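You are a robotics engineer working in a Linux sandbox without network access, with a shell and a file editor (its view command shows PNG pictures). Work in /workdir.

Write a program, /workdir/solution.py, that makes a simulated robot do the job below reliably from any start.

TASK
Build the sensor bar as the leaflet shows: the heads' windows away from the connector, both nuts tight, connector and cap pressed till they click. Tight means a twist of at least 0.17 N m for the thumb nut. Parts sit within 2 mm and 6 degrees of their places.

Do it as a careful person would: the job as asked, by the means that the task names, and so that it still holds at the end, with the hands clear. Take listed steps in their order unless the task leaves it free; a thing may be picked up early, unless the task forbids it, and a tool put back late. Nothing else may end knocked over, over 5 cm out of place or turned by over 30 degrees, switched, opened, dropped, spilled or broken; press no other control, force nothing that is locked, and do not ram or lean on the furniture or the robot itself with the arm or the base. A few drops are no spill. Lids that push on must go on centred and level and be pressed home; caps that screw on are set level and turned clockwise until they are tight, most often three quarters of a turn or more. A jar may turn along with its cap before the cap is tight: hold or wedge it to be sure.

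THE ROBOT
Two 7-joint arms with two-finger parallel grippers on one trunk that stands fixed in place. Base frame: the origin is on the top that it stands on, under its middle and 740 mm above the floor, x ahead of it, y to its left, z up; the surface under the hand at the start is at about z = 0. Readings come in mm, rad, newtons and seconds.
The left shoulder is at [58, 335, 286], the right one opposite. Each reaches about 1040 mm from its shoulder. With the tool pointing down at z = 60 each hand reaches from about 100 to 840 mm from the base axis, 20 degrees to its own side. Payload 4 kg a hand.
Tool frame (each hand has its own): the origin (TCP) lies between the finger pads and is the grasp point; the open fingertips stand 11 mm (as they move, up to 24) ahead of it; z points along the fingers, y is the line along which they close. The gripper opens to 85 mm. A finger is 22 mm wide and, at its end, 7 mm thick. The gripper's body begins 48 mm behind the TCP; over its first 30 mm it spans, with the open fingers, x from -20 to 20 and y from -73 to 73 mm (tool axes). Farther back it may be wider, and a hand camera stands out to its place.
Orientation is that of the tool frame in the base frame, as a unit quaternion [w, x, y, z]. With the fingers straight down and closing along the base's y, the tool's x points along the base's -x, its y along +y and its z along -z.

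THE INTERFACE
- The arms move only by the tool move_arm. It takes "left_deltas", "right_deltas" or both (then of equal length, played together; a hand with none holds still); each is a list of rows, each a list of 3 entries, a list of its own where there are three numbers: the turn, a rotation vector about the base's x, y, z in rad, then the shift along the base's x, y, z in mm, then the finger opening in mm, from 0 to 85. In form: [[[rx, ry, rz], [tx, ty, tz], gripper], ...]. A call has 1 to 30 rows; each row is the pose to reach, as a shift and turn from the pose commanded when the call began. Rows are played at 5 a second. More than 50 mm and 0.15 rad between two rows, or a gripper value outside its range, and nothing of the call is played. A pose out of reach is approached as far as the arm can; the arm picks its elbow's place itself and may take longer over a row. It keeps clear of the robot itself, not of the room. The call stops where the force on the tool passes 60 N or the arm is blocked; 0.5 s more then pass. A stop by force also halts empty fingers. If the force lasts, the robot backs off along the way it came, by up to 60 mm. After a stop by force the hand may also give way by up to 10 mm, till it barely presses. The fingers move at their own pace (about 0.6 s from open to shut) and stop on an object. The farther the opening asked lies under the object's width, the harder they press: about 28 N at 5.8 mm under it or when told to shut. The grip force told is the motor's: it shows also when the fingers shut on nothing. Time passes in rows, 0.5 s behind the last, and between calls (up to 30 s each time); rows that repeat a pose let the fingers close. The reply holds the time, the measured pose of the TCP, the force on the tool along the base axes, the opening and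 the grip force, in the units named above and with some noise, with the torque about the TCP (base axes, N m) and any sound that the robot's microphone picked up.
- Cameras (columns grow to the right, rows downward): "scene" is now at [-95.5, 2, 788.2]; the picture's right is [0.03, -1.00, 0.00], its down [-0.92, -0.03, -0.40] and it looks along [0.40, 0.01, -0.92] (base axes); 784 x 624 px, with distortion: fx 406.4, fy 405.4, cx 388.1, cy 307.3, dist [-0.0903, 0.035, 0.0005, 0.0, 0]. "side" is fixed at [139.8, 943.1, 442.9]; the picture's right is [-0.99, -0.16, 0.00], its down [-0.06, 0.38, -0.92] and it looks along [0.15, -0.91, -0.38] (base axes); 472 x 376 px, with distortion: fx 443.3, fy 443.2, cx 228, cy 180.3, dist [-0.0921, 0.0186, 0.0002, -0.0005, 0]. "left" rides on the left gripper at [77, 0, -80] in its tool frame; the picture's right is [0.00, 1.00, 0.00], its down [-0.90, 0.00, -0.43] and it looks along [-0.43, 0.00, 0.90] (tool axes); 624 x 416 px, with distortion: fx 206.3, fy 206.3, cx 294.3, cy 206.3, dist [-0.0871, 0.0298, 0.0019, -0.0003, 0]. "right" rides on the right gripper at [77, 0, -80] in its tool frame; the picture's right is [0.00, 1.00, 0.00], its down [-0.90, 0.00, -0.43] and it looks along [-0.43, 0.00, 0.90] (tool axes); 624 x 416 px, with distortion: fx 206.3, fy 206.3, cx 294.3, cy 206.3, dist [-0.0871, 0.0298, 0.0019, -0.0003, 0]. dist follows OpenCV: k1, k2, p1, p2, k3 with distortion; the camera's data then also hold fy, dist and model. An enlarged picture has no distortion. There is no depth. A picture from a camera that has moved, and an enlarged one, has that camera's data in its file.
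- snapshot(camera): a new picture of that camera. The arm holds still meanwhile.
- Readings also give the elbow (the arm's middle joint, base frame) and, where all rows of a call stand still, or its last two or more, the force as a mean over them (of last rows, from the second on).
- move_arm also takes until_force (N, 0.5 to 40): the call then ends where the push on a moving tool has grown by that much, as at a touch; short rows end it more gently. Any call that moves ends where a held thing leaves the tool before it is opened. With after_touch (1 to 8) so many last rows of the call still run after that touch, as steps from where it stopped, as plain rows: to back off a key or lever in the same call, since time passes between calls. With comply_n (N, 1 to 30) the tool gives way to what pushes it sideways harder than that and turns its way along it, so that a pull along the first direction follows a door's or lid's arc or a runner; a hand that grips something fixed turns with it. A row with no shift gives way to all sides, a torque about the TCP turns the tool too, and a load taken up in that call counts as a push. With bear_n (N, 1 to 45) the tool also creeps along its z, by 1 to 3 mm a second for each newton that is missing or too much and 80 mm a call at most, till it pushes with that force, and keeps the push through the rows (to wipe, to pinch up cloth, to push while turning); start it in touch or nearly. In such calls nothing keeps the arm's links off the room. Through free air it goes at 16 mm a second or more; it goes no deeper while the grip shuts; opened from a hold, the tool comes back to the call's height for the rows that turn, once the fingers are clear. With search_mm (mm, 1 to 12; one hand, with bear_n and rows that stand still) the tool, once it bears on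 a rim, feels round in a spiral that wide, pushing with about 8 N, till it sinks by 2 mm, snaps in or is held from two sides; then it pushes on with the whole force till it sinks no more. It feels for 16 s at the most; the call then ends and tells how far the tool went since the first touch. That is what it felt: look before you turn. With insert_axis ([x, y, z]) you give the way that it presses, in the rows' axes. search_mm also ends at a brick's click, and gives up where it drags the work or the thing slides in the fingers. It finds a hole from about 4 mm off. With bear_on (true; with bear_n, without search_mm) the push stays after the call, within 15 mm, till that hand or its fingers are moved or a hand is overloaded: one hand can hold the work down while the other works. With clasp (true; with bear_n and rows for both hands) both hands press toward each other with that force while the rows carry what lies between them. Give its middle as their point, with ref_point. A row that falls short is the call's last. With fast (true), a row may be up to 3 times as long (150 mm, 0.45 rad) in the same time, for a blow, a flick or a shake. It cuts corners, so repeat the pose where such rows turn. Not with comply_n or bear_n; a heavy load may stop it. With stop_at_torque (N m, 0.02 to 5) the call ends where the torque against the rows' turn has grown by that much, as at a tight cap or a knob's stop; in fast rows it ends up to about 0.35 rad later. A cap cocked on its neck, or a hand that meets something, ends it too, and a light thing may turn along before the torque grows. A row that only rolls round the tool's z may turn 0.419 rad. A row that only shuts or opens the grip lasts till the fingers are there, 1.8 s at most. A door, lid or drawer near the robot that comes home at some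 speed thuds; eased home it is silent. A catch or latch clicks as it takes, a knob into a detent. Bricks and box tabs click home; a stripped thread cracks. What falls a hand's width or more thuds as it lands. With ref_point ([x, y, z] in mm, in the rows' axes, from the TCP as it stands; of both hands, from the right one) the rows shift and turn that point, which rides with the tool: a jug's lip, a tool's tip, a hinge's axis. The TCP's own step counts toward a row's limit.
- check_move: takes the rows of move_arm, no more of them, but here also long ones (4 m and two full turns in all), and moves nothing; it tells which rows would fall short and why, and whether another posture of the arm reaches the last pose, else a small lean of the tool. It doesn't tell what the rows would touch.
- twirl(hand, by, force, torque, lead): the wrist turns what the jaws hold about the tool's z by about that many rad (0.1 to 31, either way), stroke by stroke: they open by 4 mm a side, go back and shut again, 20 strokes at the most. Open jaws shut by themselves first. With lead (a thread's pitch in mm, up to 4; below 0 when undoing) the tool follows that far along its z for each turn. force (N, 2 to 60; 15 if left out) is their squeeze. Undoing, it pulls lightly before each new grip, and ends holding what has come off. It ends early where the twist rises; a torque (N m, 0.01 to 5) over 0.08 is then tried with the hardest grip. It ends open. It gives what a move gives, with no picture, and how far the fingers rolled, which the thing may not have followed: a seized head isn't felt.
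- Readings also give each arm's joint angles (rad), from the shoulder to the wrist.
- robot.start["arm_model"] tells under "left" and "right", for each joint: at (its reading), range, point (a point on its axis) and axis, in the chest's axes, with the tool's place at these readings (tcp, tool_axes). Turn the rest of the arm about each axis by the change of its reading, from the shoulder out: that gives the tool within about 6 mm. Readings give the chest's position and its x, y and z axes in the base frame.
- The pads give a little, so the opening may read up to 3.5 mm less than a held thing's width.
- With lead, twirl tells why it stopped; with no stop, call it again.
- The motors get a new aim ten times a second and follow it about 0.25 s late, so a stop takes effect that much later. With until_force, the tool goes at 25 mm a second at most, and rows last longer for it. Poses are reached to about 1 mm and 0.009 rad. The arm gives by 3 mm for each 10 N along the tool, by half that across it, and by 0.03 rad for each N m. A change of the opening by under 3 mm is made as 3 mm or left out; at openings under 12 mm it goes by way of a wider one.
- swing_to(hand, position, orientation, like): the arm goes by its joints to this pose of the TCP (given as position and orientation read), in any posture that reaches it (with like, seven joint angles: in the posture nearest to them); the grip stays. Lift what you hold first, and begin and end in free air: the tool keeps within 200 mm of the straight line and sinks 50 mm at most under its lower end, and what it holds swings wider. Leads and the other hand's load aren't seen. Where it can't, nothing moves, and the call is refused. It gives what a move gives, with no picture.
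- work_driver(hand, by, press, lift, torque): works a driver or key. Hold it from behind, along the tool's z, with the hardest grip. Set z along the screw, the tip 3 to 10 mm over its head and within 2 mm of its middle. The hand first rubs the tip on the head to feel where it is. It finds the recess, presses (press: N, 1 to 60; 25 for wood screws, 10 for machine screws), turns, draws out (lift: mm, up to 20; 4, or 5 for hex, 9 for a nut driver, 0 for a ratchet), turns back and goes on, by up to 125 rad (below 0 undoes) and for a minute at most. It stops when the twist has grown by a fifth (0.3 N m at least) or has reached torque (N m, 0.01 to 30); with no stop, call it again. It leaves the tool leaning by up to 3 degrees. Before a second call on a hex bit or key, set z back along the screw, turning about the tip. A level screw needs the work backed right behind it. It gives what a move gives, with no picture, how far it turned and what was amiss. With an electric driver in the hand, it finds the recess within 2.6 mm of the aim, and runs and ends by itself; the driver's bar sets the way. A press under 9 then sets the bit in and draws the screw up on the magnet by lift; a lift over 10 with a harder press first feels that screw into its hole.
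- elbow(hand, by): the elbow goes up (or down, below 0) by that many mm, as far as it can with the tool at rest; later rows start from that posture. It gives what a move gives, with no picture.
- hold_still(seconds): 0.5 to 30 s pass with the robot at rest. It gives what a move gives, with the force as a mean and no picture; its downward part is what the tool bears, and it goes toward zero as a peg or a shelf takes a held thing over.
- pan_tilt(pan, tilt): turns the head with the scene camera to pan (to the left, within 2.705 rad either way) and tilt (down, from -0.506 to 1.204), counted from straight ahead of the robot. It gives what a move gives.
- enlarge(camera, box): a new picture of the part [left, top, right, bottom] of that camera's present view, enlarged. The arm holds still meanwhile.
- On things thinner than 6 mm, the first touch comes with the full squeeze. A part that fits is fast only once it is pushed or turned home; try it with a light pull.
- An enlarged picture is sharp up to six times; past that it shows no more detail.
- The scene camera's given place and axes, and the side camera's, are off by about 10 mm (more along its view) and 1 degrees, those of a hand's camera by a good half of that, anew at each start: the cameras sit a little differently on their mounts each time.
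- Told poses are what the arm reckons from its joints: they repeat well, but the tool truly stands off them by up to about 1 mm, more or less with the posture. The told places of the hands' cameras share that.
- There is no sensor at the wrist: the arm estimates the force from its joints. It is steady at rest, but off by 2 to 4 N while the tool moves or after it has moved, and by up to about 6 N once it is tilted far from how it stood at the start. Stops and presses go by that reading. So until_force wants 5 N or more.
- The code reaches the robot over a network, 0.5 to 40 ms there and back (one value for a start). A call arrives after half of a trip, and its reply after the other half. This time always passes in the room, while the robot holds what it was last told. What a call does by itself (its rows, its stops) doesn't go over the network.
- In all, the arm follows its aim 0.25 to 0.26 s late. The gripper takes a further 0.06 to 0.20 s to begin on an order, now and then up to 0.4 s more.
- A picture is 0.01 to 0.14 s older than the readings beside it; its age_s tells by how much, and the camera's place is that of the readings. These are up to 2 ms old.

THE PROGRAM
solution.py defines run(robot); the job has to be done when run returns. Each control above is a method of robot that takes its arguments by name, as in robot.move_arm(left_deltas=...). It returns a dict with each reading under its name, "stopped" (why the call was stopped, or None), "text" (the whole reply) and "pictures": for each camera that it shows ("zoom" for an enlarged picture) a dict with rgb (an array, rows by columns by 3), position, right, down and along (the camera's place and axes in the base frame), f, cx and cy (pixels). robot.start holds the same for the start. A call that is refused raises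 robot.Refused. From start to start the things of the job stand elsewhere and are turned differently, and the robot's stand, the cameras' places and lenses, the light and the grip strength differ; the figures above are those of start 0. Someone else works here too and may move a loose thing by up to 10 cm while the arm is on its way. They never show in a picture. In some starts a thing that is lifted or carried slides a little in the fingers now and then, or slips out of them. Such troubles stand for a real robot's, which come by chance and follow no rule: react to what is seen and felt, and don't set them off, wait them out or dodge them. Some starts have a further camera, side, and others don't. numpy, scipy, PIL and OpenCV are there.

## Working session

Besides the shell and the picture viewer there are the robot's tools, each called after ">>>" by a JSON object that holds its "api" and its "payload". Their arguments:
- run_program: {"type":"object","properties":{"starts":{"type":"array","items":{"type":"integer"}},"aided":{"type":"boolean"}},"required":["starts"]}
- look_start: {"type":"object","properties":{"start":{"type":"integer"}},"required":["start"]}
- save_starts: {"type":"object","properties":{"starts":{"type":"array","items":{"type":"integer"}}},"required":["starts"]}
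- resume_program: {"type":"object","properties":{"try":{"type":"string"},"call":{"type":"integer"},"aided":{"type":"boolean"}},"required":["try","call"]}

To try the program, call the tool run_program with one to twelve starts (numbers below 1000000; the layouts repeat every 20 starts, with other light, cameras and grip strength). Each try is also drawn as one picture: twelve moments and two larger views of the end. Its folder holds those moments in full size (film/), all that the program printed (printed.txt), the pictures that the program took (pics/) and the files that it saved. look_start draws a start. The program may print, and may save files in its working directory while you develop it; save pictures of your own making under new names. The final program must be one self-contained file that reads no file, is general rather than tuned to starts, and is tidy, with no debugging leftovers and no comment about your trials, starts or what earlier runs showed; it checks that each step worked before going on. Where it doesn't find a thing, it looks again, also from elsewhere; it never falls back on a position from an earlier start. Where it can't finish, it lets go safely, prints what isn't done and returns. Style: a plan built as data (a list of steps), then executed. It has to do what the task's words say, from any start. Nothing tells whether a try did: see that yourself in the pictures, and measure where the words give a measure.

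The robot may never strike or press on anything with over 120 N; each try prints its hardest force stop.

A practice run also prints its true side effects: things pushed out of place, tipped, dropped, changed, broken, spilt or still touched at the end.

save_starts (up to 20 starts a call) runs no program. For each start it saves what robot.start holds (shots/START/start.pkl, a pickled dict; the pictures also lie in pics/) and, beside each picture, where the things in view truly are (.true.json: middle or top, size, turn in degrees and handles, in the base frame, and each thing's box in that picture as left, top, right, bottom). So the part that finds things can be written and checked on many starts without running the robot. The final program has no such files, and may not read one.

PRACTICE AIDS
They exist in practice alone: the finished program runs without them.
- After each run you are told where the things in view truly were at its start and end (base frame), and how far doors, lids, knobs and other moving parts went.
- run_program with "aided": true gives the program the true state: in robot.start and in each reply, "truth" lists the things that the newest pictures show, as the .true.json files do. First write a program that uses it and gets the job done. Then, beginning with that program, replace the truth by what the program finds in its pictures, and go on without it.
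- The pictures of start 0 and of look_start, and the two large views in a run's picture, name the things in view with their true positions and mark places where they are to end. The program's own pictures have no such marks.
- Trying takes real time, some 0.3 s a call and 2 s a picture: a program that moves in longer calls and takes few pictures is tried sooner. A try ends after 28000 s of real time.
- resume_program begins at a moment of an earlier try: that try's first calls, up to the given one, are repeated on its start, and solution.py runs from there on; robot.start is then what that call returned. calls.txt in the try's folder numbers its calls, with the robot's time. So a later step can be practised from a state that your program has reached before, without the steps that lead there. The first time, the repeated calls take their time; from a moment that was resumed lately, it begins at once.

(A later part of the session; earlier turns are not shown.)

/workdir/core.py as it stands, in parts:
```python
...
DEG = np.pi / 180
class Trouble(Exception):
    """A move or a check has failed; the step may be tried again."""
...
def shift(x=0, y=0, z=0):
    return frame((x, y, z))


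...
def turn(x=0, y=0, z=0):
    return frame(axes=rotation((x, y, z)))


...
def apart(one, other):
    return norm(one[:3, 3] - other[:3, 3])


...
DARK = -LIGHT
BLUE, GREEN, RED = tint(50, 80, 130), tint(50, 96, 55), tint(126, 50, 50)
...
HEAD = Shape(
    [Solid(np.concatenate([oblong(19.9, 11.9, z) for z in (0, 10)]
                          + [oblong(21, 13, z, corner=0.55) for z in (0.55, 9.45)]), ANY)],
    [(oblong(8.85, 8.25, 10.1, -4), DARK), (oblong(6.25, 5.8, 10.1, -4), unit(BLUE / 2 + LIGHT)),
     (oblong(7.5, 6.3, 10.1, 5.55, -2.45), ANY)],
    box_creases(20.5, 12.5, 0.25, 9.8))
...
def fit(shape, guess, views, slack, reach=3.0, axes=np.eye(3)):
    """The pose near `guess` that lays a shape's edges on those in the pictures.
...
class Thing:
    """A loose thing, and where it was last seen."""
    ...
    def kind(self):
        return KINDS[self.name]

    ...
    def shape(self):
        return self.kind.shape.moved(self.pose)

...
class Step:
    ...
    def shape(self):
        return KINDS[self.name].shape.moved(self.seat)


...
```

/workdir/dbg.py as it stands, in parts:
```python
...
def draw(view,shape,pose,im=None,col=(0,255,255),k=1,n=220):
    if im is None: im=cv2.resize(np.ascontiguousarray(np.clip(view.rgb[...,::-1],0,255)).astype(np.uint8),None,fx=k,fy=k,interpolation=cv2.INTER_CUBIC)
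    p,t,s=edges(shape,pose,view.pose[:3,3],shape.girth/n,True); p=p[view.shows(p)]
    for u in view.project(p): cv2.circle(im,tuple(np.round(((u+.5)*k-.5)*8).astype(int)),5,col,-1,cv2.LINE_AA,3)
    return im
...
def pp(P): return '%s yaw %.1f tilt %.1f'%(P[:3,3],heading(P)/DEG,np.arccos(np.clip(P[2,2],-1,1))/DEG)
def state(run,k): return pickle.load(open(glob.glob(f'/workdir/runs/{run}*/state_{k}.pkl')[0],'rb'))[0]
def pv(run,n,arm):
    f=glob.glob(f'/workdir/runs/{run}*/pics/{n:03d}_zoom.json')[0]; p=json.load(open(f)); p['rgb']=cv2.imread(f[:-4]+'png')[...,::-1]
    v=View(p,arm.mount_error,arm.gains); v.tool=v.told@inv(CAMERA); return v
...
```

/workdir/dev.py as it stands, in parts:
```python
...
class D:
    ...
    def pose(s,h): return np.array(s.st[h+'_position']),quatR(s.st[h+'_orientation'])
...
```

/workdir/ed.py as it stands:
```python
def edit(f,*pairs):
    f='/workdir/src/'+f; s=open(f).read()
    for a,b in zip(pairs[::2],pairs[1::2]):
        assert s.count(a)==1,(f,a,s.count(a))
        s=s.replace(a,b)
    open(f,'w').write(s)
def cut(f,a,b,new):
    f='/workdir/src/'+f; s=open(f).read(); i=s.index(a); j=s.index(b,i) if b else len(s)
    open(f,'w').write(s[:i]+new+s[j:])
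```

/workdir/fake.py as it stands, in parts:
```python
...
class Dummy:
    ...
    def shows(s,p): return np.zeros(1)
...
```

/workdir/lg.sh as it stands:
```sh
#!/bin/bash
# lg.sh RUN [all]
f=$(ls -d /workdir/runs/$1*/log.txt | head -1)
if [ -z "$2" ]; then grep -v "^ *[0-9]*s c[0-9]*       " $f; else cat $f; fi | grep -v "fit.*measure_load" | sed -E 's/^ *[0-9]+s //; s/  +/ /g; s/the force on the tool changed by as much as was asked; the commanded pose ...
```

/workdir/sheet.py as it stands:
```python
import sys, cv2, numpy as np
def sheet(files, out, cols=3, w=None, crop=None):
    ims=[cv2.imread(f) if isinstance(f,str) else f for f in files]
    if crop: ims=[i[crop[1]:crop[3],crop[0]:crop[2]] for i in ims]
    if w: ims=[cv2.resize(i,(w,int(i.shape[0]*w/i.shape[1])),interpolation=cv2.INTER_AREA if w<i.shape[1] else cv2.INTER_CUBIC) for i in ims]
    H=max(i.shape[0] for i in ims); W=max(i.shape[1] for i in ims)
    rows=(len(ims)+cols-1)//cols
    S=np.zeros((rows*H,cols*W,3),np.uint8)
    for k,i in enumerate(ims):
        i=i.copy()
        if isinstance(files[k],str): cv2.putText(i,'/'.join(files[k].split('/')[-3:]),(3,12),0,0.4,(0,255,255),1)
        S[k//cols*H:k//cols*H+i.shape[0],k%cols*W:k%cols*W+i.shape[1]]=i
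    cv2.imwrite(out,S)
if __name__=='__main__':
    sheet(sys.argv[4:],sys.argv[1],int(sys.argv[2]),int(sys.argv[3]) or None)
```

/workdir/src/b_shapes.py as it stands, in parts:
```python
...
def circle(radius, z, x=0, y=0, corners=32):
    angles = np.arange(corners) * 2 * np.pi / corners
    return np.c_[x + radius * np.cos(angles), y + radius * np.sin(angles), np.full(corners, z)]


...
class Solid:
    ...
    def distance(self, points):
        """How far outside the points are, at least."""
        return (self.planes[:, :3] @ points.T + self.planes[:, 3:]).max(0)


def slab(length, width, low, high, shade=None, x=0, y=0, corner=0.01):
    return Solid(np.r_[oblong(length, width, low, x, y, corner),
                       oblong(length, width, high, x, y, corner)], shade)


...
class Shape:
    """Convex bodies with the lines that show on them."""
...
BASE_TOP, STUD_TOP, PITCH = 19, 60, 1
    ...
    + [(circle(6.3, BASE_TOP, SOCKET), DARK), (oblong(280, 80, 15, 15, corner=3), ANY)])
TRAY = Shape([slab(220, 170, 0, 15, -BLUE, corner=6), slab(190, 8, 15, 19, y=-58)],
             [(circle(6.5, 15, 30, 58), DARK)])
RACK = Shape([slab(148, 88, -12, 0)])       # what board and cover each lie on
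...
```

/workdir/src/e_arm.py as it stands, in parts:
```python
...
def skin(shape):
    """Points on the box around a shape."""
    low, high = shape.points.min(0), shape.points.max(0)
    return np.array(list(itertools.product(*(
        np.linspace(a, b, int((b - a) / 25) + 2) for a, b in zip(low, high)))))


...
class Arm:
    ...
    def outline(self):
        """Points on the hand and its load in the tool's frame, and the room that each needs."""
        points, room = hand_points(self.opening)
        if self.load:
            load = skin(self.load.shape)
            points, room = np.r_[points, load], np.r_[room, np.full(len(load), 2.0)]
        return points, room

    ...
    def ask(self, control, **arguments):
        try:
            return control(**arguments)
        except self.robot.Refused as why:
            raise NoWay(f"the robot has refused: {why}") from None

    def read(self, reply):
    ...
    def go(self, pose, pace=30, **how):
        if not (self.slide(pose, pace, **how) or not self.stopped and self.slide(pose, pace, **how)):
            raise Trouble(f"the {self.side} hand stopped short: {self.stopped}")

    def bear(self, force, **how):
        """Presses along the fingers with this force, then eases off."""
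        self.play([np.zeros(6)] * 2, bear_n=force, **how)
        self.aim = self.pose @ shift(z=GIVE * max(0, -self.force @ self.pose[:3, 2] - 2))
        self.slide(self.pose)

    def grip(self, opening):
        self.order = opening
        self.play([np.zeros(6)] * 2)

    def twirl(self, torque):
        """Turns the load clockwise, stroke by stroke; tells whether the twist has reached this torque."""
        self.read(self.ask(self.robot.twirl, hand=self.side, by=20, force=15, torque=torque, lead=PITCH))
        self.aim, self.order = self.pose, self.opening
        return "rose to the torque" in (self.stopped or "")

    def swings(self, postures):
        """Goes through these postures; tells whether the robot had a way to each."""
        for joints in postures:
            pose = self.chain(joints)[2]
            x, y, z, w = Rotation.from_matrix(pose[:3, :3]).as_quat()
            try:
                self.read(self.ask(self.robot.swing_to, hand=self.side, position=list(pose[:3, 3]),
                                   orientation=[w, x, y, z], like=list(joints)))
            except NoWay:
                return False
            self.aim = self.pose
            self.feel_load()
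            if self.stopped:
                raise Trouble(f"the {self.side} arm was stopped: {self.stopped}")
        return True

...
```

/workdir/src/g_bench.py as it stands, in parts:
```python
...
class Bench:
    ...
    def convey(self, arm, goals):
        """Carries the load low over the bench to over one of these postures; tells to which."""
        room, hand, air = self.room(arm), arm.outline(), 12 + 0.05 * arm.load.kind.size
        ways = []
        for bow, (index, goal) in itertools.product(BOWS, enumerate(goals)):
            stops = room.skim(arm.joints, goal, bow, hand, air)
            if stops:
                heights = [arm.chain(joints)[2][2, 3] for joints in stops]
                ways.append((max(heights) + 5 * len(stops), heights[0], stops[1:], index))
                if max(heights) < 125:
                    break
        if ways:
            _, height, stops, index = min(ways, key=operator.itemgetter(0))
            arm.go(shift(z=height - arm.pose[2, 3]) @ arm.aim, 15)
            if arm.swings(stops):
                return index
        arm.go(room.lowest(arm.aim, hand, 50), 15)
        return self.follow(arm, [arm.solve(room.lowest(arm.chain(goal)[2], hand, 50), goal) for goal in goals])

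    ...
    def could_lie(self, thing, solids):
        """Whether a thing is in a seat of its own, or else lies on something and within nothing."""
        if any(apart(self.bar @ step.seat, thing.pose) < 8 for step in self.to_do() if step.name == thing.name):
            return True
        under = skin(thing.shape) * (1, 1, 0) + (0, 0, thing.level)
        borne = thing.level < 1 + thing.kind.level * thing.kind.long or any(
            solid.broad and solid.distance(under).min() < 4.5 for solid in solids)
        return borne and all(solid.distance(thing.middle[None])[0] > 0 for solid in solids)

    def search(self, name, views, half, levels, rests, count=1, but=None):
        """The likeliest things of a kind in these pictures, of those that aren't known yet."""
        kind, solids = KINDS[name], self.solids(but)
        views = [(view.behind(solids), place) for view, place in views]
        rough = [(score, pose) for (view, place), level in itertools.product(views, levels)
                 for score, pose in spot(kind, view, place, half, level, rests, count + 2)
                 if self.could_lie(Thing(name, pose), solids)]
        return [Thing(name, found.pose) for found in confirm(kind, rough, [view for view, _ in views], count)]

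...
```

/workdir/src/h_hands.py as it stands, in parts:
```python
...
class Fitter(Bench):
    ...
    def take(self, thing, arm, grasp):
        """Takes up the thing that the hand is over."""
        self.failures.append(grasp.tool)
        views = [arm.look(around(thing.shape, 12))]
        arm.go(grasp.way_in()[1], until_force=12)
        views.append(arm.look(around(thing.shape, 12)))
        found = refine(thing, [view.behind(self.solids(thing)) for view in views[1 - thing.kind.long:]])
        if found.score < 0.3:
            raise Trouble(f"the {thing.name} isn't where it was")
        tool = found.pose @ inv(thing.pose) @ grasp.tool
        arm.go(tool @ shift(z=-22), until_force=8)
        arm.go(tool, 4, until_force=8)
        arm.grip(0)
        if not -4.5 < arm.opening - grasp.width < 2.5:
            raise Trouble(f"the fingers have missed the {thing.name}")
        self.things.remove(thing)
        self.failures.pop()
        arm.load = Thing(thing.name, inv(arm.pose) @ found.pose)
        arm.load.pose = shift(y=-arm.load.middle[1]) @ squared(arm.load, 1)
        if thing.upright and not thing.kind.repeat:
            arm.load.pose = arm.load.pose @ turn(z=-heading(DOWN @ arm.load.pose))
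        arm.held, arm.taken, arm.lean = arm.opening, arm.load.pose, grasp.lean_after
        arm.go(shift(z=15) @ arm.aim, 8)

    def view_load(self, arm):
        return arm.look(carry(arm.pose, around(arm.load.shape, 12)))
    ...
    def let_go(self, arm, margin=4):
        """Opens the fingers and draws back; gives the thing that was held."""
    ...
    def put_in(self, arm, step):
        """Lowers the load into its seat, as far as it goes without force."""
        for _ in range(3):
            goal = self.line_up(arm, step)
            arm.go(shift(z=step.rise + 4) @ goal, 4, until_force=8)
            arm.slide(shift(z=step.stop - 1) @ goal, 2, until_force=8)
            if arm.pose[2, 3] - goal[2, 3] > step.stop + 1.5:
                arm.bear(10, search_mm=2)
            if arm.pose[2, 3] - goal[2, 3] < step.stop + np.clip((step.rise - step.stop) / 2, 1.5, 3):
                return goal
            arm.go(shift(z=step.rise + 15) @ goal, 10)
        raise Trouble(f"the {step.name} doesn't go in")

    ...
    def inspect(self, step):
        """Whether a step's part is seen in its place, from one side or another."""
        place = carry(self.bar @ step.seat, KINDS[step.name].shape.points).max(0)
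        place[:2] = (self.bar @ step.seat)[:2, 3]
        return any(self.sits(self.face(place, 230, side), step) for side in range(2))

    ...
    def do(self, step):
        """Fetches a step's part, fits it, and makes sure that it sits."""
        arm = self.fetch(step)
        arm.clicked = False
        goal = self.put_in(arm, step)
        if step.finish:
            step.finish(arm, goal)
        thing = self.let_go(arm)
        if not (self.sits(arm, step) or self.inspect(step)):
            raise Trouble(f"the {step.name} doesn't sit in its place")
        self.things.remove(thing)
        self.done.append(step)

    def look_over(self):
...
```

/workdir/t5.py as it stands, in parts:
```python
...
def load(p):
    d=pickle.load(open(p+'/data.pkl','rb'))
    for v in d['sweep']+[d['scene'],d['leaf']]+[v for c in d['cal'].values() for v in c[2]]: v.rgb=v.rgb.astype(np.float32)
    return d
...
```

```bash
cd /workdir && W=190 ./lg.sh 033_start309 all | awk '/^c60[4-9]|^c61[0-6]|^c67[6-9]|^c68[0-3]|^c69[5-9]|^c70[0-2]/' | grep -v "fit " | head -70; grep -h grasp_force runs/033_start309/calls.txt | head -3; head -c 1500 runs/033_start309/calls.txt
```

```text
c604 move_arm left [315.6 83.5 101.4] F [-0.2 1.7 1.9] op 24.1 t 1226.3 
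c605 move_arm left {'until_force': 8} [315.6 83.6 93.3] F [-0.8 1.6 2. ] op 24.1 t 1227.4 
c606 move_arm left {'until_force': 8} [315.7 83.4 88.7] F [-1.8 2. 4.9] op 24.1 t 1228.8 
c606 put_in nut over goal [ 0.17 -0.12 6.27]
c607 twirl 0.25 [314.5, 83.5, 86.5] ['fingers rolled: 15.708', 'strokes: 6']
c607 twirl left {'by': 20, 'force': 15, 'torque': 0.25, 'lead': 1} [314.5 83.5 86.5] F [-1.8 2.6 0.7] op 35.6 t 1289.9 
c608 move_arm left [314.5 83.6 86.5] F [-1.7 2.6 0.7] op 35.6 t 1290.8 
c609 twirl 0.25 [315.0, 83.9, 85.5] ['fingers rolled: 15.708', 'strokes: 6']
c609 twirl left {'by': 20, 'force': 15, 'torque': 0.25, 'lead': 1} [315. 83.9 85.5] F [-0.2 0.7 -0.5] op 35.6 t 1360.9 
c610 move_arm left [315. 83.9 85.5] F [-0.3 1. -0.6] op 35.6 t 1361.8 
c611 twirl 0.25 [315.2, 83.4, 86.4] ['fingers rolled: 9.547', 'strokes: 8', 'stopped: it turns too hard, or the strokes slip, at about 0.22 N m']
c611 twirl left {'by': 20, 'force': 15, 'torque': 0.25, 'lead': 1} [315.2 83.4 86.4] F [-1.5 2.1 -0.4] op 36.0 t 1437.5 it turns too hard, or the strokes slip, at about 0.22 N m 
c612 move_arm left [315.2 83.4 86.4] F [-1.5 2.2 -0.4] op 36.0 t 1438.4 
c613 twirl 0.25 [314.4, 84.0, 90.4] ['fingers rolled: 6.667', 'strokes: 7', 'stopped: the grip shut on nothing']
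c613 twirl left {'by': 20, 'force': 15, 'torque': 0.25, 'lead': 1} [314.4 84. 90.4] F [-0.7 0.4 0.5] op 0.0 t 1505.9 the grip shut on nothing 
c614 move_arm left [314.4 84. 90.4] F [-0.5 0.4 0.5] op 0.0 t 1506.8 
c614 TROUBLE nut the nut has slipped out of the fingers
c614 == saved t614
c614 RECOVER True
c615 move_arm left [314.4 84.3 90.8] F [-0.6 1.2 1.7] op 8.1 t 1508.0 
c616 move_arm left {'until_force': 15} [314.8 84.4 130.1] F [-1.3 2.2 0.5] op 8.1 t 1510.2 
c616 STEP 13 nut
c677 move_arm right {'until_force': 8} [315.3 82.1 104. ] F [-1.3 -0.3 -1.2] op 33.5 t 1659.7 
c678 move_arm right {'until_force': 8} [315.2 82. 81.7] F [-1.7 0.4 -0.5] op 33.5 t 1661.6 
c679 move_arm right [315.3 82.1 81.8] F [-1.4 0.6 -0.4] op 24.1 t 1662.7 
c680 move_arm right [314.6 81.7 97.6] F [-0.5 1.8 -6.7] op 24.1 t 1663.8 
c680 take nut right [315.29 82.92 83.06] yaw -57.7 tilt 180.0 w 24.0 op 34.0 cost -8.9
c681 move_arm right [315.2 81.7 102.3] F [-1. 0. -6.2] op 24.1 t 1664.8 
c682 swing_to right [315.1 82.7 98.9] F [-2.6 -1.7 -5.5] op 23.7 t 1667.1 
c683 measure_load [ 0.38 0.02 -32.42] yaw -0.0 tilt 2.0
c695 measure_load [ -4.23 0.06 -31.8 ] yaw 0.0 tilt 23.4
c696 move_arm right [315.4 73.1 101.9] F [-0.8 0.2 -7.2] op 23.7 t 1680.0 
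c697 move_arm right {'until_force': 8} [315.1 72.8 93.9] F [-1. -1.8 -5.4] op 23.7 t 1681.3 
c698 move_arm right {'until_force': 8} [314.9 72.3 87.9] F [-0.4 -2.3 -4.7] op 23.7 t 1682.6 
c698 put_in nut over goal [-0.18 -0.85 5.08]
c699 twirl 0.25 [316.4, 70.1, 91.9] ['fingers rolled: 0.367', 'strokes: 1', 'stopped: the grip shut on nothing']
c699 twirl right {'by': 20, 'force': 15, 'torque': 0.25, 'lead': 1} [316.4 70.1 91.9] F [-0.6 -0.2 -1.5] op 0.0 t 1697.7 the grip shut on nothing 
c700 move_arm right [316.4 70.1 92. ] F [-0.7 -0.3 -1.6] op 0.0 t 1698.6 
c700 TROUBLE nut the nut has slipped out of the fingers
c700 == saved t700
c700 RECOVER True
c701 move_arm right [316.5 70. 92.1] F [-0.6 -0.7 -0.7] op 8.1 t 1699.7 
c702 move_arm right {'until_force': 15} [316.5 69.7 129.4] F [-0.4 0.3 -2.2] op 8.1 t 1701.9 
c702 STEP 13 nut
1 5.5 s swing_to
2 10.8 s swing_to
3 13.6 s swing_to
4 16.3 s swing_to
5 19.0 s swing_to
6 21.6 s swing_to
7 22.9 s pan_tilt
8 22.9 s snapshot
9 23.1 s enlarge
10 29.1 s swing_to
11 33.0 s swing_to
12 33.0 s enlarge
13 37.9 s swing_to
14 37.9 s enlarge
15 42.4 s swing_to
16 42.4 s enlarge
17 44.7 s swing_to
18 44.7 s enlarge
19 47.4 s swing_to
20 47.4 s enlarge
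21 62.7 s swing_to
22 62.7 s enlarge
23 72.8 s swing_to
24 72.8 s enlarge
25 75.3 s swing_to
26 75.3 s enlarge
27 78.2 s swing_to
28 78.2 s enlarge
29 80.5 s swing_to
30 80.5 s enlarge
31 83.9 s swing_to
32 86.7 s swing_to
33 89.3 s swing_to
34 91.9 s swing_to
35 94.4 s swing_to
36 94.4 s enlarge
37 108.8 s swing_to
38 108.8 s enlarge
39 123.4 s swing_to
40 123.4 s enlarge
41 125.9 s swing_to
42 125.9 s enlarge
43 127.6 s swing_to
44 127.6 s enlarge
45 132.9 s swing_to
46 132.9 s enlarge
47 140.3 s swing_to
48 140.3 s enlarge
49 142.6 s swing_to
50 142.6 s enlarge
51 150.8 s swing_to
52 150.8 s enlarge
53 153.2 s swing_to
54 153.2 s enlarge
55 186.6 s swing_to
56 190.1 s swing_to
57 194.5 s swing_to
58 194.5 s enlarge
59 194.7 s enlarge
60 196.7 s move_arm
61 198.2 s swing_to
62 198.2 s enlarge
63 201.7 s move_arm
64 201.7 s enlarge
65 203.3 s move_arm
66 205.2 s move_arm
67 206.5 s move_arm
68 207.6 s move_arm
69 208.7 s move_arm
70 210.4 s swing_to
71 212.0 s swing_to
72 213.7 s swing_to
73 213.7 s enlarge
74 213.7 s enlarge
75 217.3 s move_arm
76 217.3 s enlarge
77 217.3 s enlarge
78 218.5 s move_arm
79 219.8 s move
```

```bash
cd /workdir && for r in 302 314; do W=170 ./lg.sh 033_start$r | grep -B9 -A14 "TROUBLE" | grep -v "fit.*evidence"; echo; done; W=170 ./lg.sh 033_start303 all | grep -B22 -A3 "TROUBLE" | grep -v "fit.*evidence"; W=170 ./lg.sh 033_start309 all | grep -A42 "c161 TROUBLE" | grep -v "fit.*evidence"
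```

```text
c312 search red lens [ 466.04 -247.23 0. ] yaw -3.7 tilt 0.0
c312 update red lens 1.05 [ 466.04 -247.23 0. ] yaw -3.7 tilt 0.0
c312 fit 121 refine score 0.91 sup 1.05 [ 0.57 -0.62 -0.54] [0.11 0.09 3.4 ]
c312 fit 122 refine score 0.93 sup 1.07 [-0.83 0.87 -2.38] [ 0.43 0.71 -2.18]
c317 fit 123 refine score 0.00 sup -0.06 [0.12 0.6 0. ] [-0. -0. -0.03]
c317 fit 124 refine score 0.00 sup -0.07 [-0.83 -0.03 0.21] [ 0.46 -0.49 0.01]
c317 !! take the red lens isn't where it was
c317 TROUBLE red lens the red lens isn't where it was
c317 == saved t317
c317 RECOVER True
c319 STEP 7 red lens
c321 search tray 
c321 search tray 
c321 update tray 0.40 [ 272. -194.98 0. ] yaw -87.6 tilt 0.0
c321 update purple lens 0.76 [ 447.61 -137.82 0. ] yaw -0.0 tilt 0.0
c321 search red lens 
c321 search red lens 
c321 update red lens 0.00 [ 466.61 -247.86 -0.54] yaw -0.3 tilt 0.1

c273 search connector [ 460.34 -332.2 9.5 ] yaw 22.8 tilt 90.0
c273 update connector 0.81 [ 460.34 -332.2 9.5 ] yaw 22.8 tilt 90.0
c273 fit 102 refine score 0.55 sup 0.81 [ 0.05 -0.04 -0.06] [-0.05 -0.02 -0.02]
c273 fit 103 refine score 0.55 sup 0.82 [-0.2 0.14 -0.58] [ 0.37 -2.12 0.09]
c278 fit 104 refine score 0.01 sup -0.29 [-0.08 -0.17 -0. ] [-0. -0. -1.99]
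c278 fit 105 refine score 0.01 sup -0.28 [-0.28 -1.09 -0.76] [-3.41 -1.63 -3.91]
c278 !! take the connector isn't where it was
c278 TROUBLE connector the connector isn't where it was
c278 == saved t278
c278 RECOVER True
c280 STEP 5 connector
c282 search tray [ 332.38 -332.14 0. ] yaw 90.4 tilt 0.0
c282 search tray [ 332.38 -332.14 0. ] yaw 90.4 tilt 0.0
c282 update tray 0.41 [ 330.63 -331.93 0. ] yaw -89.7 tilt 0.0
c282 update cap 0.72 [ 440.86 -483.35 8.5 ] yaw 108.2 tilt 90.0
c282 update purple lens 0.84 [ 448.3 -445.25 0. ] yaw -0.5 tilt 0.0

c249 update connector 0.52 [450. 125.25 0. ] yaw -0.1 tilt 0.0
c250 search connector [451.84 125.09 0. ] yaw -1.2 tilt 0.0
c250 update connector 1.03 [451.84 125.09 0. ] yaw -1.2 tilt 0.0
c250 fit 90 refine score 0.66 sup 1.03 [ 0.13 -0.01 0.16] [-0.03 -0.09 -0.33]
c250 fit 91 refine score 0.65 sup 1.02 [-0.32 0. 0.87] [-0.04 -0.37 -0.16]
c251 move_arm left [422.3 125. 130.7] F [ 0.7 -0.6 0.8] op 22.5 t 511.1 
c252 swing_to left [452. 125.2 143.4] F [ 0.7 -0.4 0.4] op 22.5 t 512.1 
c254 move_arm left {'until_force': 12} [451. 124.4 74.4] F [-1.6 -0.3 0.7] op 22.5 t 515.6 
c255 fit 92 refine score 0.68 sup 1.07 [ 0.01 -0.36 0.18] [-0.06 -0.1 0.03]
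c255 fit 93 refine score 0.68 sup 1.06 [-0.16 -0.01 0.57] [-0.11 -0.4 0.08]
c256 move_arm left {'until_force': 8} [451. 124.4 61.4] F [-0.7 -1.3 0.7] op 22.5 t 517.0 
c257 move_arm left {'until_force': 8} [451.4 124.3 39.6] F [-2.5 -0.8 0.9] op 22.5 t 519.0 
c258 move_arm left [451.4 124.3 39.5] F [-2.7 -0.5 0.9] op 12.0 t 520.3 
c259 move_arm left [451.2 124.4 54.1] F [-0.5 0.5 0.2] op 12.0 t 521.4 
c259 take connector left [451.84 125.09 38.68] yaw 178.8 tilt 180.0 w 12.0 op 22.0 cost -9.0
c260 move_arm left [451.3 124.3 73.5] F [ 0.5 0.5 -0.9] op 12.0 t 522.6 
c261 swing_to left [427. 79.1 73.3] F [0.3 0.5 0.9] op 0.0 t 524.8 stopped (left hand): the held thing left the tool; the commanded pose is now the measured one 
c261 !! line_up the connector has slipped out of the fingers
c261 !! put_in the connector has slipped out of the fingers
c261 TROUBLE connector the connector has slipped out of the fingers
c261 == saved t261
c261 RECOVER True
c262 move_arm left [427.2 79.3 73.3] F [0.4 0.6 0.8] op 8.1 t 526.0 
c161 TROUBLE head the head has slipped out of the fingers
c161 == saved t161
c161 RECOVER True
c162 move_arm left [ 228. -176.9 62.6] F [-1.1 3.5 1. ] op 8.1 t 371.3 
c163 move_arm left {'until_force': 15} [ 227.2 -176.3 131. ] F [0.6 2.3 1.7] op 8.1 t 374.7 
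c163 STEP 3 head
c164 swing_to left [ 154.5 -177. 180. ] F [0.2 1.2 1.6] op 8.1 t 376.6 
c165 search head [ 222.25 -181.03 15. ] yaw -30.4 tilt 0.0; [280.63 -13. 25.5 ] yaw 179.9 tilt 90.0
c166 swing_to left [ 194.4 -180.9 126.5] F [0.1 1.2 2.9] op 8.1 t 383.7 
c167 search tray [ 224.13 -122.61 0. ] yaw -66.3 tilt 0.0
c167 search tray [ 224.16 -122.78 0. ] yaw -66.3 tilt 0.0
c167 update tray 0.40 [ 222.16 -121.86 0. ] yaw -66.7 tilt 0.0
c167 update head 1.07 [ 156.98 -122.82 19. ] yaw -68.4 tilt 0.0
c167 update head 1.02 [ 222.25 -181.03 15. ] yaw -30.4 tilt 0.0
c168 search head [ 223.24 -180.53 15. ] yaw -31.0 tilt 0.0
c168 update head 1.58 [ 223.24 -180.53 15. ] yaw -31.0 tilt 0.0
c168 fit 63 refine score 0.83 sup 1.58 [-0.42 0.01 -0.29] [-0.08 0.07 0.09]
c168 fit 64 refine score 0.88 sup 1.69 [ 0.27 -0.18 -1.23] [-0.9 2.5 0.01]
c169 move_arm left [ 194.5 -181. 126.8] F [-0.1 1. 3.2] op 22.8 t 388.5 
c170 swing_to left [ 223.5 -180.6 148.8] F [-0.3 2.7 0. ] op 22.8 t 391.0 
c172 move_arm left {'until_force': 12} [ 222.9 -180.4 79. ] F [0.5 3.1 0. ] op 22.8 t 394.5 
c173 fit 65 refine score 0.88 sup 1.66 [ 0.1 0.33 -0.4 ] [ 0.02 -0. 0.05]
c173 fit 66 refine score 0.88 sup 1.64 [ 0.98 -0.63 -1.81] [ 0.01 -0.11 -0.23]
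c174 move_arm left {'until_force': 8} [ 223.3 -179.7 65.6] F [0. 2.1 1.5] op 22.8 t 396.0 
c175 move_arm left {'until_force': 8} [ 223.3 -179.8 44. ] F [-1.3 1.8 2. ] op 22.8 t 397.9 
c176 move_arm left [ 223.4 -180.4 45.7] F [-0.4 3.1 3.9] op 0.0 t 399.2 
c176 !! take the fingers have missed the head
c176 TROUBLE head the fingers have missed the head
c176 == saved t176
c176 RECOVER True
c177 move_arm left [ 222.8 -181.5 46. ] F [-0.5 1.8 4.8] op 7.5 t 400.1 
c178 move_arm left {'until_force': 15} [ 222.9 -180. 128.2] F [-2.2 1.4 1.7] op 8.1 t 404.1 
c178 STEP 3 head
c179 swing_to left [ 198.2 -168.9 127.4] F [-0.1 0.2 1.1] op 8.1 t 405.3 
c180 search tray [ 221.99 -122.78 0. ] yaw -66.4 tilt 0.0
```

```bash
cd /workdir && W=170 ./lg.sh 033_start309 all | awk '/^c18[0-9]|^c190/' | grep -v "fit.*evid"; python3 sheet.py v/a.png 2 700 runs/033_start309/fit_063* runs/033_start309/fit_065* $(ls runs/033_start309/fit_07*refine* | head -3)
```

```text
c180 search tray [ 221.99 -122.78 0. ] yaw -66.4 tilt 0.0
c180 search tray [ 221.99 -122.77 0. ] yaw -66.4 tilt 0.0
c180 update tray 0.42 [ 222.16 -121.86 0. ] yaw -66.7 tilt 0.0
c180 update head 1.46 [ 156.98 -122.82 19. ] yaw -68.4 tilt 0.0
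c180 update head 0.51 [ 223.24 -180.53 15. ] yaw -31.0 tilt 0.0
c181 search head [ 225.27 -176.53 15. ] yaw -30.6 tilt 0.0
c181 update head 1.49 [ 225.27 -176.53 15. ] yaw -30.6 tilt 0.0
c181 fit 74 refine score 0.88 sup 1.49 [-0.33 0.15 -0.16] [-0.02 0.02 0.22]
c181 fit 75 refine score 0.86 sup 1.44 [ 1.7 -0.75 -2.85] [-0.13 -0.51 -0.63]
c182 move_arm left [ 198.4 -168.8 127.1] F [-0.2 0.3 1. ] op 22.8 t 409.8 
c183 swing_to left [ 225.7 -176.3 148.8] F [-0.2 1.9 1.4] op 22.8 t 419.2 
c185 move_arm left {'until_force': 12} [ 224.4 -176.9 79.3] F [-1.2 2.1 2.3] op 22.8 t 422.7 
c186 fit 76 refine score 0.91 sup 1.73 [ 1.36 -0.76 -0.46] [-0.09 -0.12 -0.44]
c186 fit 77 refine score 0.96 sup 1.80 [-2.55 1.49 -4.68] [ 0.33 1.73 -0.03]
c187 move_arm left {'until_force': 8} [ 226.3 -177.7 65.9] F [-1.2 2.6 1.8] op 22.8 t 424.2 
c188 move_arm left {'until_force': 8} [ 226.3 -177.3 43.4] F [-0.8 2.3 1. ] op 22.8 t 426.1 
c189 move_arm left [ 226.3 -177.3 43.5] F [-0.6 2.3 1.1] op 13.3 t 427.2 
c190 move_arm left [ 226.2 -177.1 59. ] F [-0.9 2.3 0.9] op 13.3 t 428.3 
c190 take head left [ 225.27 -176.53 43.96] yaw -30.6 tilt 180.0 w 13.0 op 23.0 cost -5.9
```

View /workdir/v/a.png

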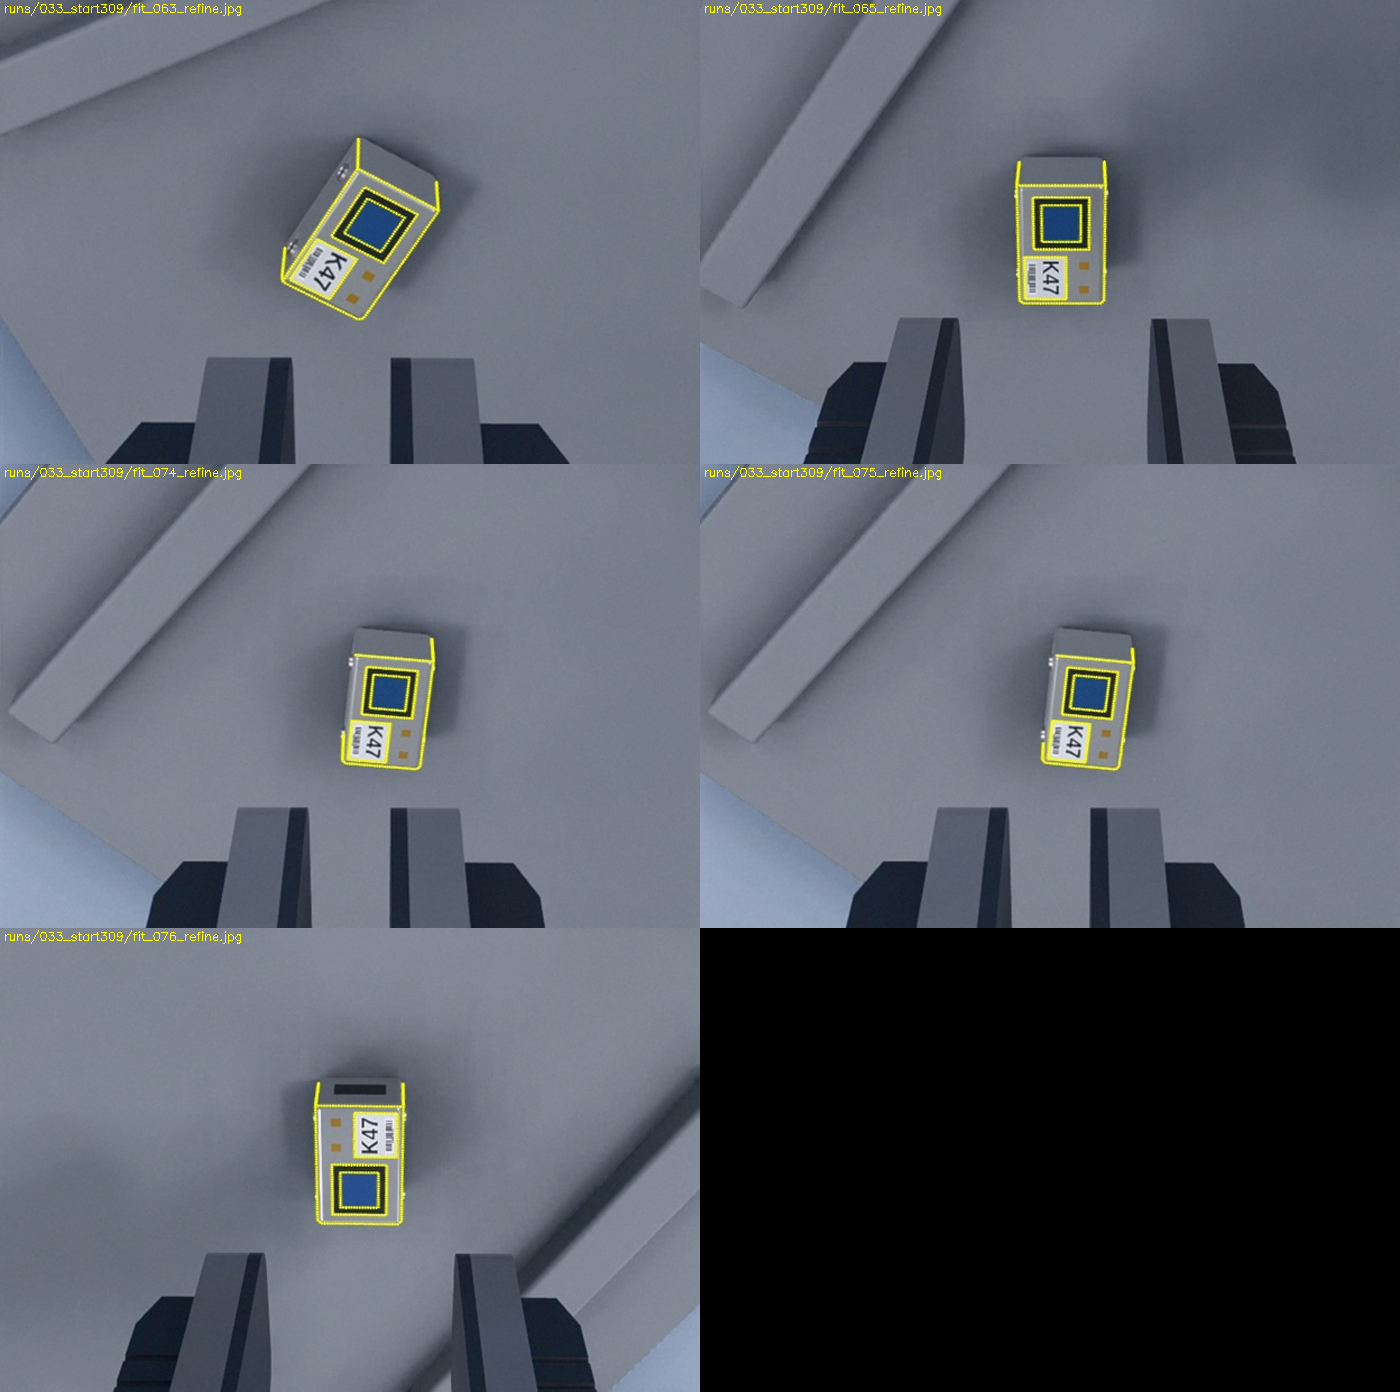

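```bash
cd /workdir && ls runs/033_start309/pics | sed -n 1,400p | grep zoom.json | tr '\n' ' ' | cut -c1-1500; cat > t34.py <<'EOF'
from dbg import *
b=state('033_start309','t176'); arm=b.arms[0]
calls=[l.split() for l in open('runs/033_start309/calls.txt')]
fs=sorted(glob.glob('runs/033_start309/pics/*_zoom.json'))
en=[int(c[0]) for c in calls if c[3]=='enlarge']
print(len(en),len(fs))
V={c:pv('033_start309',int(f.split('/')[-1][:3]),arm) for c,f in zip(en,fs) if 160<c<190}
print(V.keys())
for cs,p in (((181,184,186),shift(225.27,-176.53,15)@turn(z=-30.6*DEG)),((168,171,173),shift(223.24,-180.53,15)@turn(z=-31*DEG))):
    f=fit(HEAD,p,[V[c] for c in cs],(4,4,5,.1,.1,.1),3); print(f.score,pp(f.pose))
EOF
python3 t34.py
```

```text
013_zoom.json 017_zoom.json 020_zoom.json 022_zoom.json 025_zoom.json 027_zoom.json 030_zoom.json 033_zoom.json 035_zoom.json 038_zoom.json 040_zoom.json 049_zoom.json 052_zoom.json 055_zoom.json 057_zoom.json 059_zoom.json 062_zoom.json 065_zoom.json 067_zoom.json 070_zoom.json 072_zoom.json 077_zoom.json 078_zoom.json 082_zoom.json 084_zoom.json 094_zoom.json 095_zoom.json 097_zoom.json 098_zoom.json 106_zoom.json 107_zoom.json 110_zoom.json 111_zoom.json 114_zoom.json 117_zoom.json 127_zoom.json 129_zoom.json 130_zoom.json 140_zoom.json 141_zoom.json 143_zoom.json 144_zoom.json 148_zoom.json 150_zoom.json 164_zoom.json 166_zoom.json 167_zoom.json 175_zoom.json 176_zoom.json 178_zoom.json 179_zoom.json 183_zoom.json 185_zoom.json 196_zoom.json 198_zoom.json 199_zoom.json 202_zoom.json 204_zoom.json 212_zoom.json 213_zoom.json 217_zoom.json 219_zoom.json 229_zoom.json 231_zoom.json 232_zoom.json 240_zoom.json 241_zoom.json 243_zoom.json 244_zoom.json 247_zoom.json 249_zoom.json 262_zoom.json 265_zoom.json 266_zoom.json 268_zoom.json 269_zoom.json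 276_zoom.json 277_zoom.json 283_zoom.json 284_zoom.json 287_zoom.json 289_zoom.json 301_zoom.json 308_zoom.json 309_zoom.json 312_zoom.json 314_zoom.json 325_zoom.json 327_zoom.json 328_zoom.json 340_zoom.json 341_zoom.json 343_zoom.json 344_zoom.json 346_zoom.json 347_zoom.json 349_zoom.json 350_zoom.json 357_zoom.json 358_zoom.json 361_zoom.json 362_zoom.json 365_zoom.json 367_zoom.json 381_zoom.json 382_zoom.json 384_zoom.json 38
263 263
dict_keys([165, 167, 168, 171, 173, 180, 181, 184, 186])
0.8069854127993232 [ 226.03 -176.9    13.11] yaw -30.8 tilt 1.0
0.8715725188162449 [ 223.96 -180.6    12.98] yaw -31.0 tilt 0.2
```

```bash
cd /workdir && cat > t35.py <<'EOF'
from dbg import *
for run in ('033_start309','033_start302','033_start314','033_start305'):
    b=state(run,0); tray=[t for t in b.things if t.name=='tray'][0]
    calls=[l.split() for l in open(f'runs/{run}/calls.txt')]
    fs=sorted(glob.glob(f'runs/{run}/pics/*_zoom.json')); en=[int(c[0]) for c in calls if c[3]=='enlarge']
    V=[pv(run,int(f.split('/')[-1][:3]),b.arms[1]) for c,f in zip(en,fs) if 44<c<56]
    V=[v for v in V if v.shows(tray.shape.points).mean()>.3]
    for h,L,W in ((15,220,170),(13,220,170),(12,220,170),(13,222,172),(13,218,168)):
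        T=Shape([slab(L, W, 0, h, -BLUE, corner=6), slab(190, 8, h, 19, y=-58)],[(circle(6.5, h, 30, 58), DARK)])
        f=fit(T,tray.pose,V,(3,3,.01,0,0,.05),4); print(run,len(V),h,L,W,'%.2f'%f.score,pp(f.pose))
    cv2.imwrite('v/%s.png'%run,np.hstack([draw(v,T,f.pose,n=500) for v in V[:2]]))
EOF
python3 t35.py; python3 sheet.py v/a.png 1 1400 v/033_start309.png v/033_start305.png
```

```text
033_start309 2 15 220 170 0.52 [ 221.54 -120.97   -0.  ] yaw -66.8 tilt 0.0
033_start309 2 13 220 170 0.65 [ 222.19 -121.89   -0.  ] yaw -66.7 tilt 0.0
033_start309 2 12 220 170 0.61 [ 222.45 -122.31    0.  ] yaw -66.6 tilt 0.0
033_start309 2 13 222 172 0.35 [ 221.62 -120.82   -0.  ] yaw -67.4 tilt 0.0
033_start309 2 13 218 168 0.48 [ 221.33 -122.27    0.  ] yaw -66.6 tilt 0.0
033_start302 2 15 220 170 0.49 [ 271.78 -194.83   -0.  ] yaw -87.7 tilt 0.0
033_start302 2 13 220 170 0.49 [ 271.91 -196.05    0.  ] yaw -87.6 tilt 0.0
033_start302 2 12 220 170 0.37 [ 271.94 -196.63    0.  ] yaw -87.5 tilt 0.0
033_start302 2 13 222 172 0.28 [ 272.28 -194.96   -0.  ] yaw -87.9 tilt 0.0
033_start302 2 13 218 168 0.46 [ 272.81 -195.77    0.  ] yaw -87.5 tilt 0.0
033_start314 2 15 220 170 0.36 [ 331.18 -333.21    0.  ] yaw -89.7 tilt 0.0
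033_start314 2 13 220 170 0.45 [ 330.44 -332.88   -0.  ] yaw -89.2 tilt 0.0
033_start314 2 12 220 170 0.55 [ 330.62 -333.14    0.  ] yaw -89.4 tilt 0.0
033_start314 2 13 222 172 0.25 [ 332.18 -331.63   -0.  ] yaw -89.7 tilt 0.0
033_start314 2 13 218 168 0.51 [ 330.32 -332.99    0.  ] yaw -89.6 tilt 0.0
033_start305 2 15 220 170 0.38 [ 330.03 -299.75   -0.  ] yaw -86.6 tilt 0.0
033_start305 2 13 220 170 0.47 [ 329.96 -300.37    0.  ] yaw -86.6 tilt 0.0
033_start305 2 12 220 170 0.38 [ 329.88 -299.92    0.  ] yaw -86.6 tilt 0.0
033_start305 2 13 222 172 0.39 [ 330.88 -299.05    0.  ] yaw -86.6 tilt 0.0
033_start305 2 13 218 168 0.48 [ 328.97 -300.87    0.  ] yaw -86.6 tilt 0.0
```

View /workdir/v/a.png

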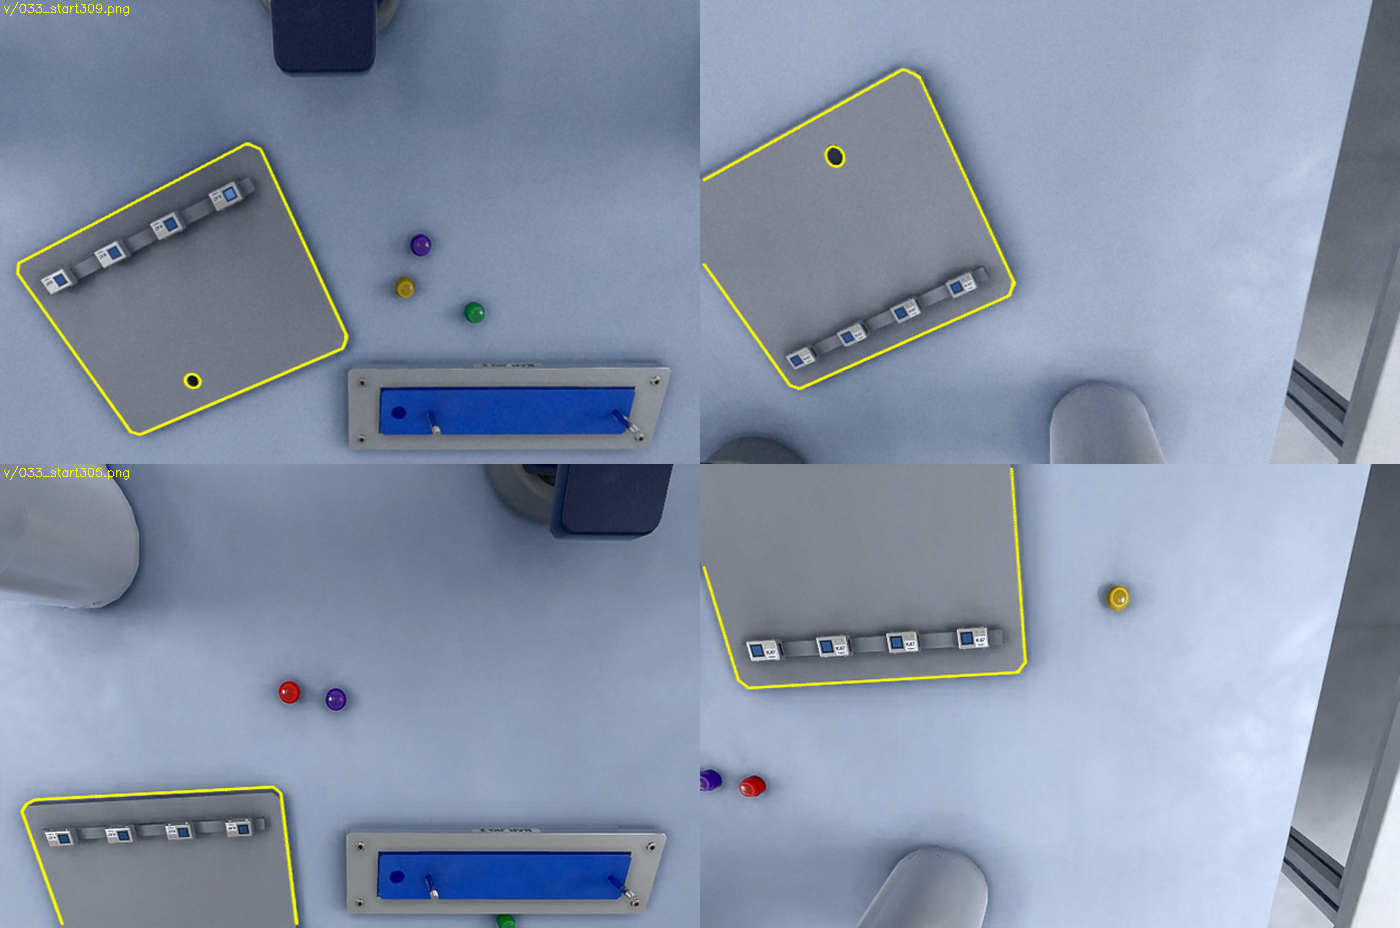

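```bash
cd /workdir && python3 - <<'EOF'
from ed import *
edit('b_shapes.py','''TRAY = Shape([slab(220, 170, 0, 15, -BLUE, corner=6), slab(190, 8, 15, 19, y=-58)],
             [(circle(6.5, 15, 30, 58), DARK)])''','''TRAY = Shape([slab(220, 170, 0, 12.4, -BLUE, corner=6), slab(190, 8, 12.4, 19, y=-58)],
             [(circle(6.5, 12.4, 30, 58), DARK)])''')
edit('g_bench.py',
'''        under = skin(thing.shape) * (1, 1, 0) + (0, 0, thing.level)
        borne = thing.level < 1 + thing.kind.level * thing.kind.long or any(
            solid.broad and solid.distance(under).min() < 4.5 for solid in solids)
''','''        under = np.r_[skin(thing.shape), [thing.middle]] * (1, 1, 0) + (0, 0, thing.level)
        borne = thing.level < 1 or any(solid.broad and solid.distance(under).min() < 2 for solid in solids)
''',
'''                 if self.could_lie(Thing(name, pose), solids)]''','''                 if len(levels) == 1 or self.could_lie(Thing(name, pose), solids)]''',
'''        room, hand, air = self.room(arm), arm.outline(), 12 + 0.05 * arm.load.kind.size
''','''        arm.go(shift(z=15) @ arm.aim, 8)
        room, hand, air = self.room(arm), arm.outline(), 12 + 0.05 * arm.load.kind.size
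''')
cut('e_arm.py','    def twirl(','    def swings','''    def twirl(self, torque):
        """Turns the load clockwise by a few strokes; gives the twist at which it has stopped, or 0."""
        self.read(self.ask(self.robot.twirl, hand=self.side, by=10, force=15, torque=torque, lead=PITCH))
        self.aim, stopped = self.pose, self.stopped or ""
        self.grip(self.held + 11)
        if "shut on nothing" in stopped:
            raise Trouble(f"the fingers have lost the {self.load.name}")
        slipped = re.search(r"at about ([\\d.]+) N m", stopped)
        return torque if "rose to the torque" in stopped else float(slipped[1]) if slipped else 0

''')
edit('h_hands.py','''        arm.go(shift(z=15) @ arm.aim, 8)
''','',
'''        """Takes up the thing that the hand is over."""''','''        """Takes hold of the thing that the hand is over."""''',
'''            if arm.pose[2, 3] - goal[2, 3] > step.stop + 1.5:
                arm.bear(10, search_mm=2)
            if arm.pose[2, 3] - goal[2, 3] < step.stop + np.clip((step.rise - step.stop) / 2, 1.5, 3):
''','''            if arm.pose[2, 3] - goal[2, 3] > step.stop + 1.5:
                arm.bear(10, search_mm=2)
            if arm.clicked or arm.pose[2, 3] - goal[2, 3] < step.stop + np.clip((step.rise - step.stop) / 2, 1.5, 3):
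''',
'''        goal = self.put_in(arm, step)
        if step.finish:
            step.finish(arm, goal)
        thing = self.let_go(arm)
        if not (self.sits(arm, step) or self.inspect(step)):
            raise Trouble(f"the {step.name} doesn't sit in its place")
        self.things.remove(thing)
        self.done.append(step)
''','''        goal = arm.bar @ step.seat @ inv(arm.load.pose)
        if not (step.finish and apart(arm.pose, goal) < step.stop + 3):     # else it is half fitted already
            goal = self.put_in(arm, step)
        if step.finish:
            step.finish(arm, goal)
            self.done.append(step)      # it is fast now, and must not be pulled at again
        thing = self.let_go(arm)
        sits = self.sits(arm, step) or self.inspect(step)
''')
EOF
grep -n "def do" -A22 src/h_hands.py
```

```text
364:    def do(self, step):
365-        """Fetches a step's part, fits it, and makes sure that it sits."""
366-        arm = self.fetch(step)
367-        arm.clicked = False
368-        goal = arm.bar @ step.seat @ inv(arm.load.pose)
369-        if not (step.finish and apart(arm.pose, goal) < step.stop + 3):     # else it is half fitted already
370-            goal = self.put_in(arm, step)
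371-        if step.finish:
372-            step.finish(arm, goal)
373-            self.done.append(step)      # it is fast now, and must not be pulled at again
374-        thing = self.let_go(arm)
375-        sits = self.sits(arm, step) or self.inspect(step)
376-
377-    def look_over(self):
378-        """Checks the small parts that lie loose in the bar; any that has shifted is to be done again."""
379-        for step in list(itertools.takewhile(lambda step: not KINDS[step.name].long, self.done[::-1])):
380-            if not step.finish and not self.inspect(step):
381-                self.done.remove(step)
382-                self.things.insert(0, Thing(step.name, self.bar @ step.seat))
383-
384-    def recover(self, carrying):
385-        """Empties the hands and lifts them clear; a load is carried to the bench, or else put down where it is."""
386-        for arm in self.arms:
```

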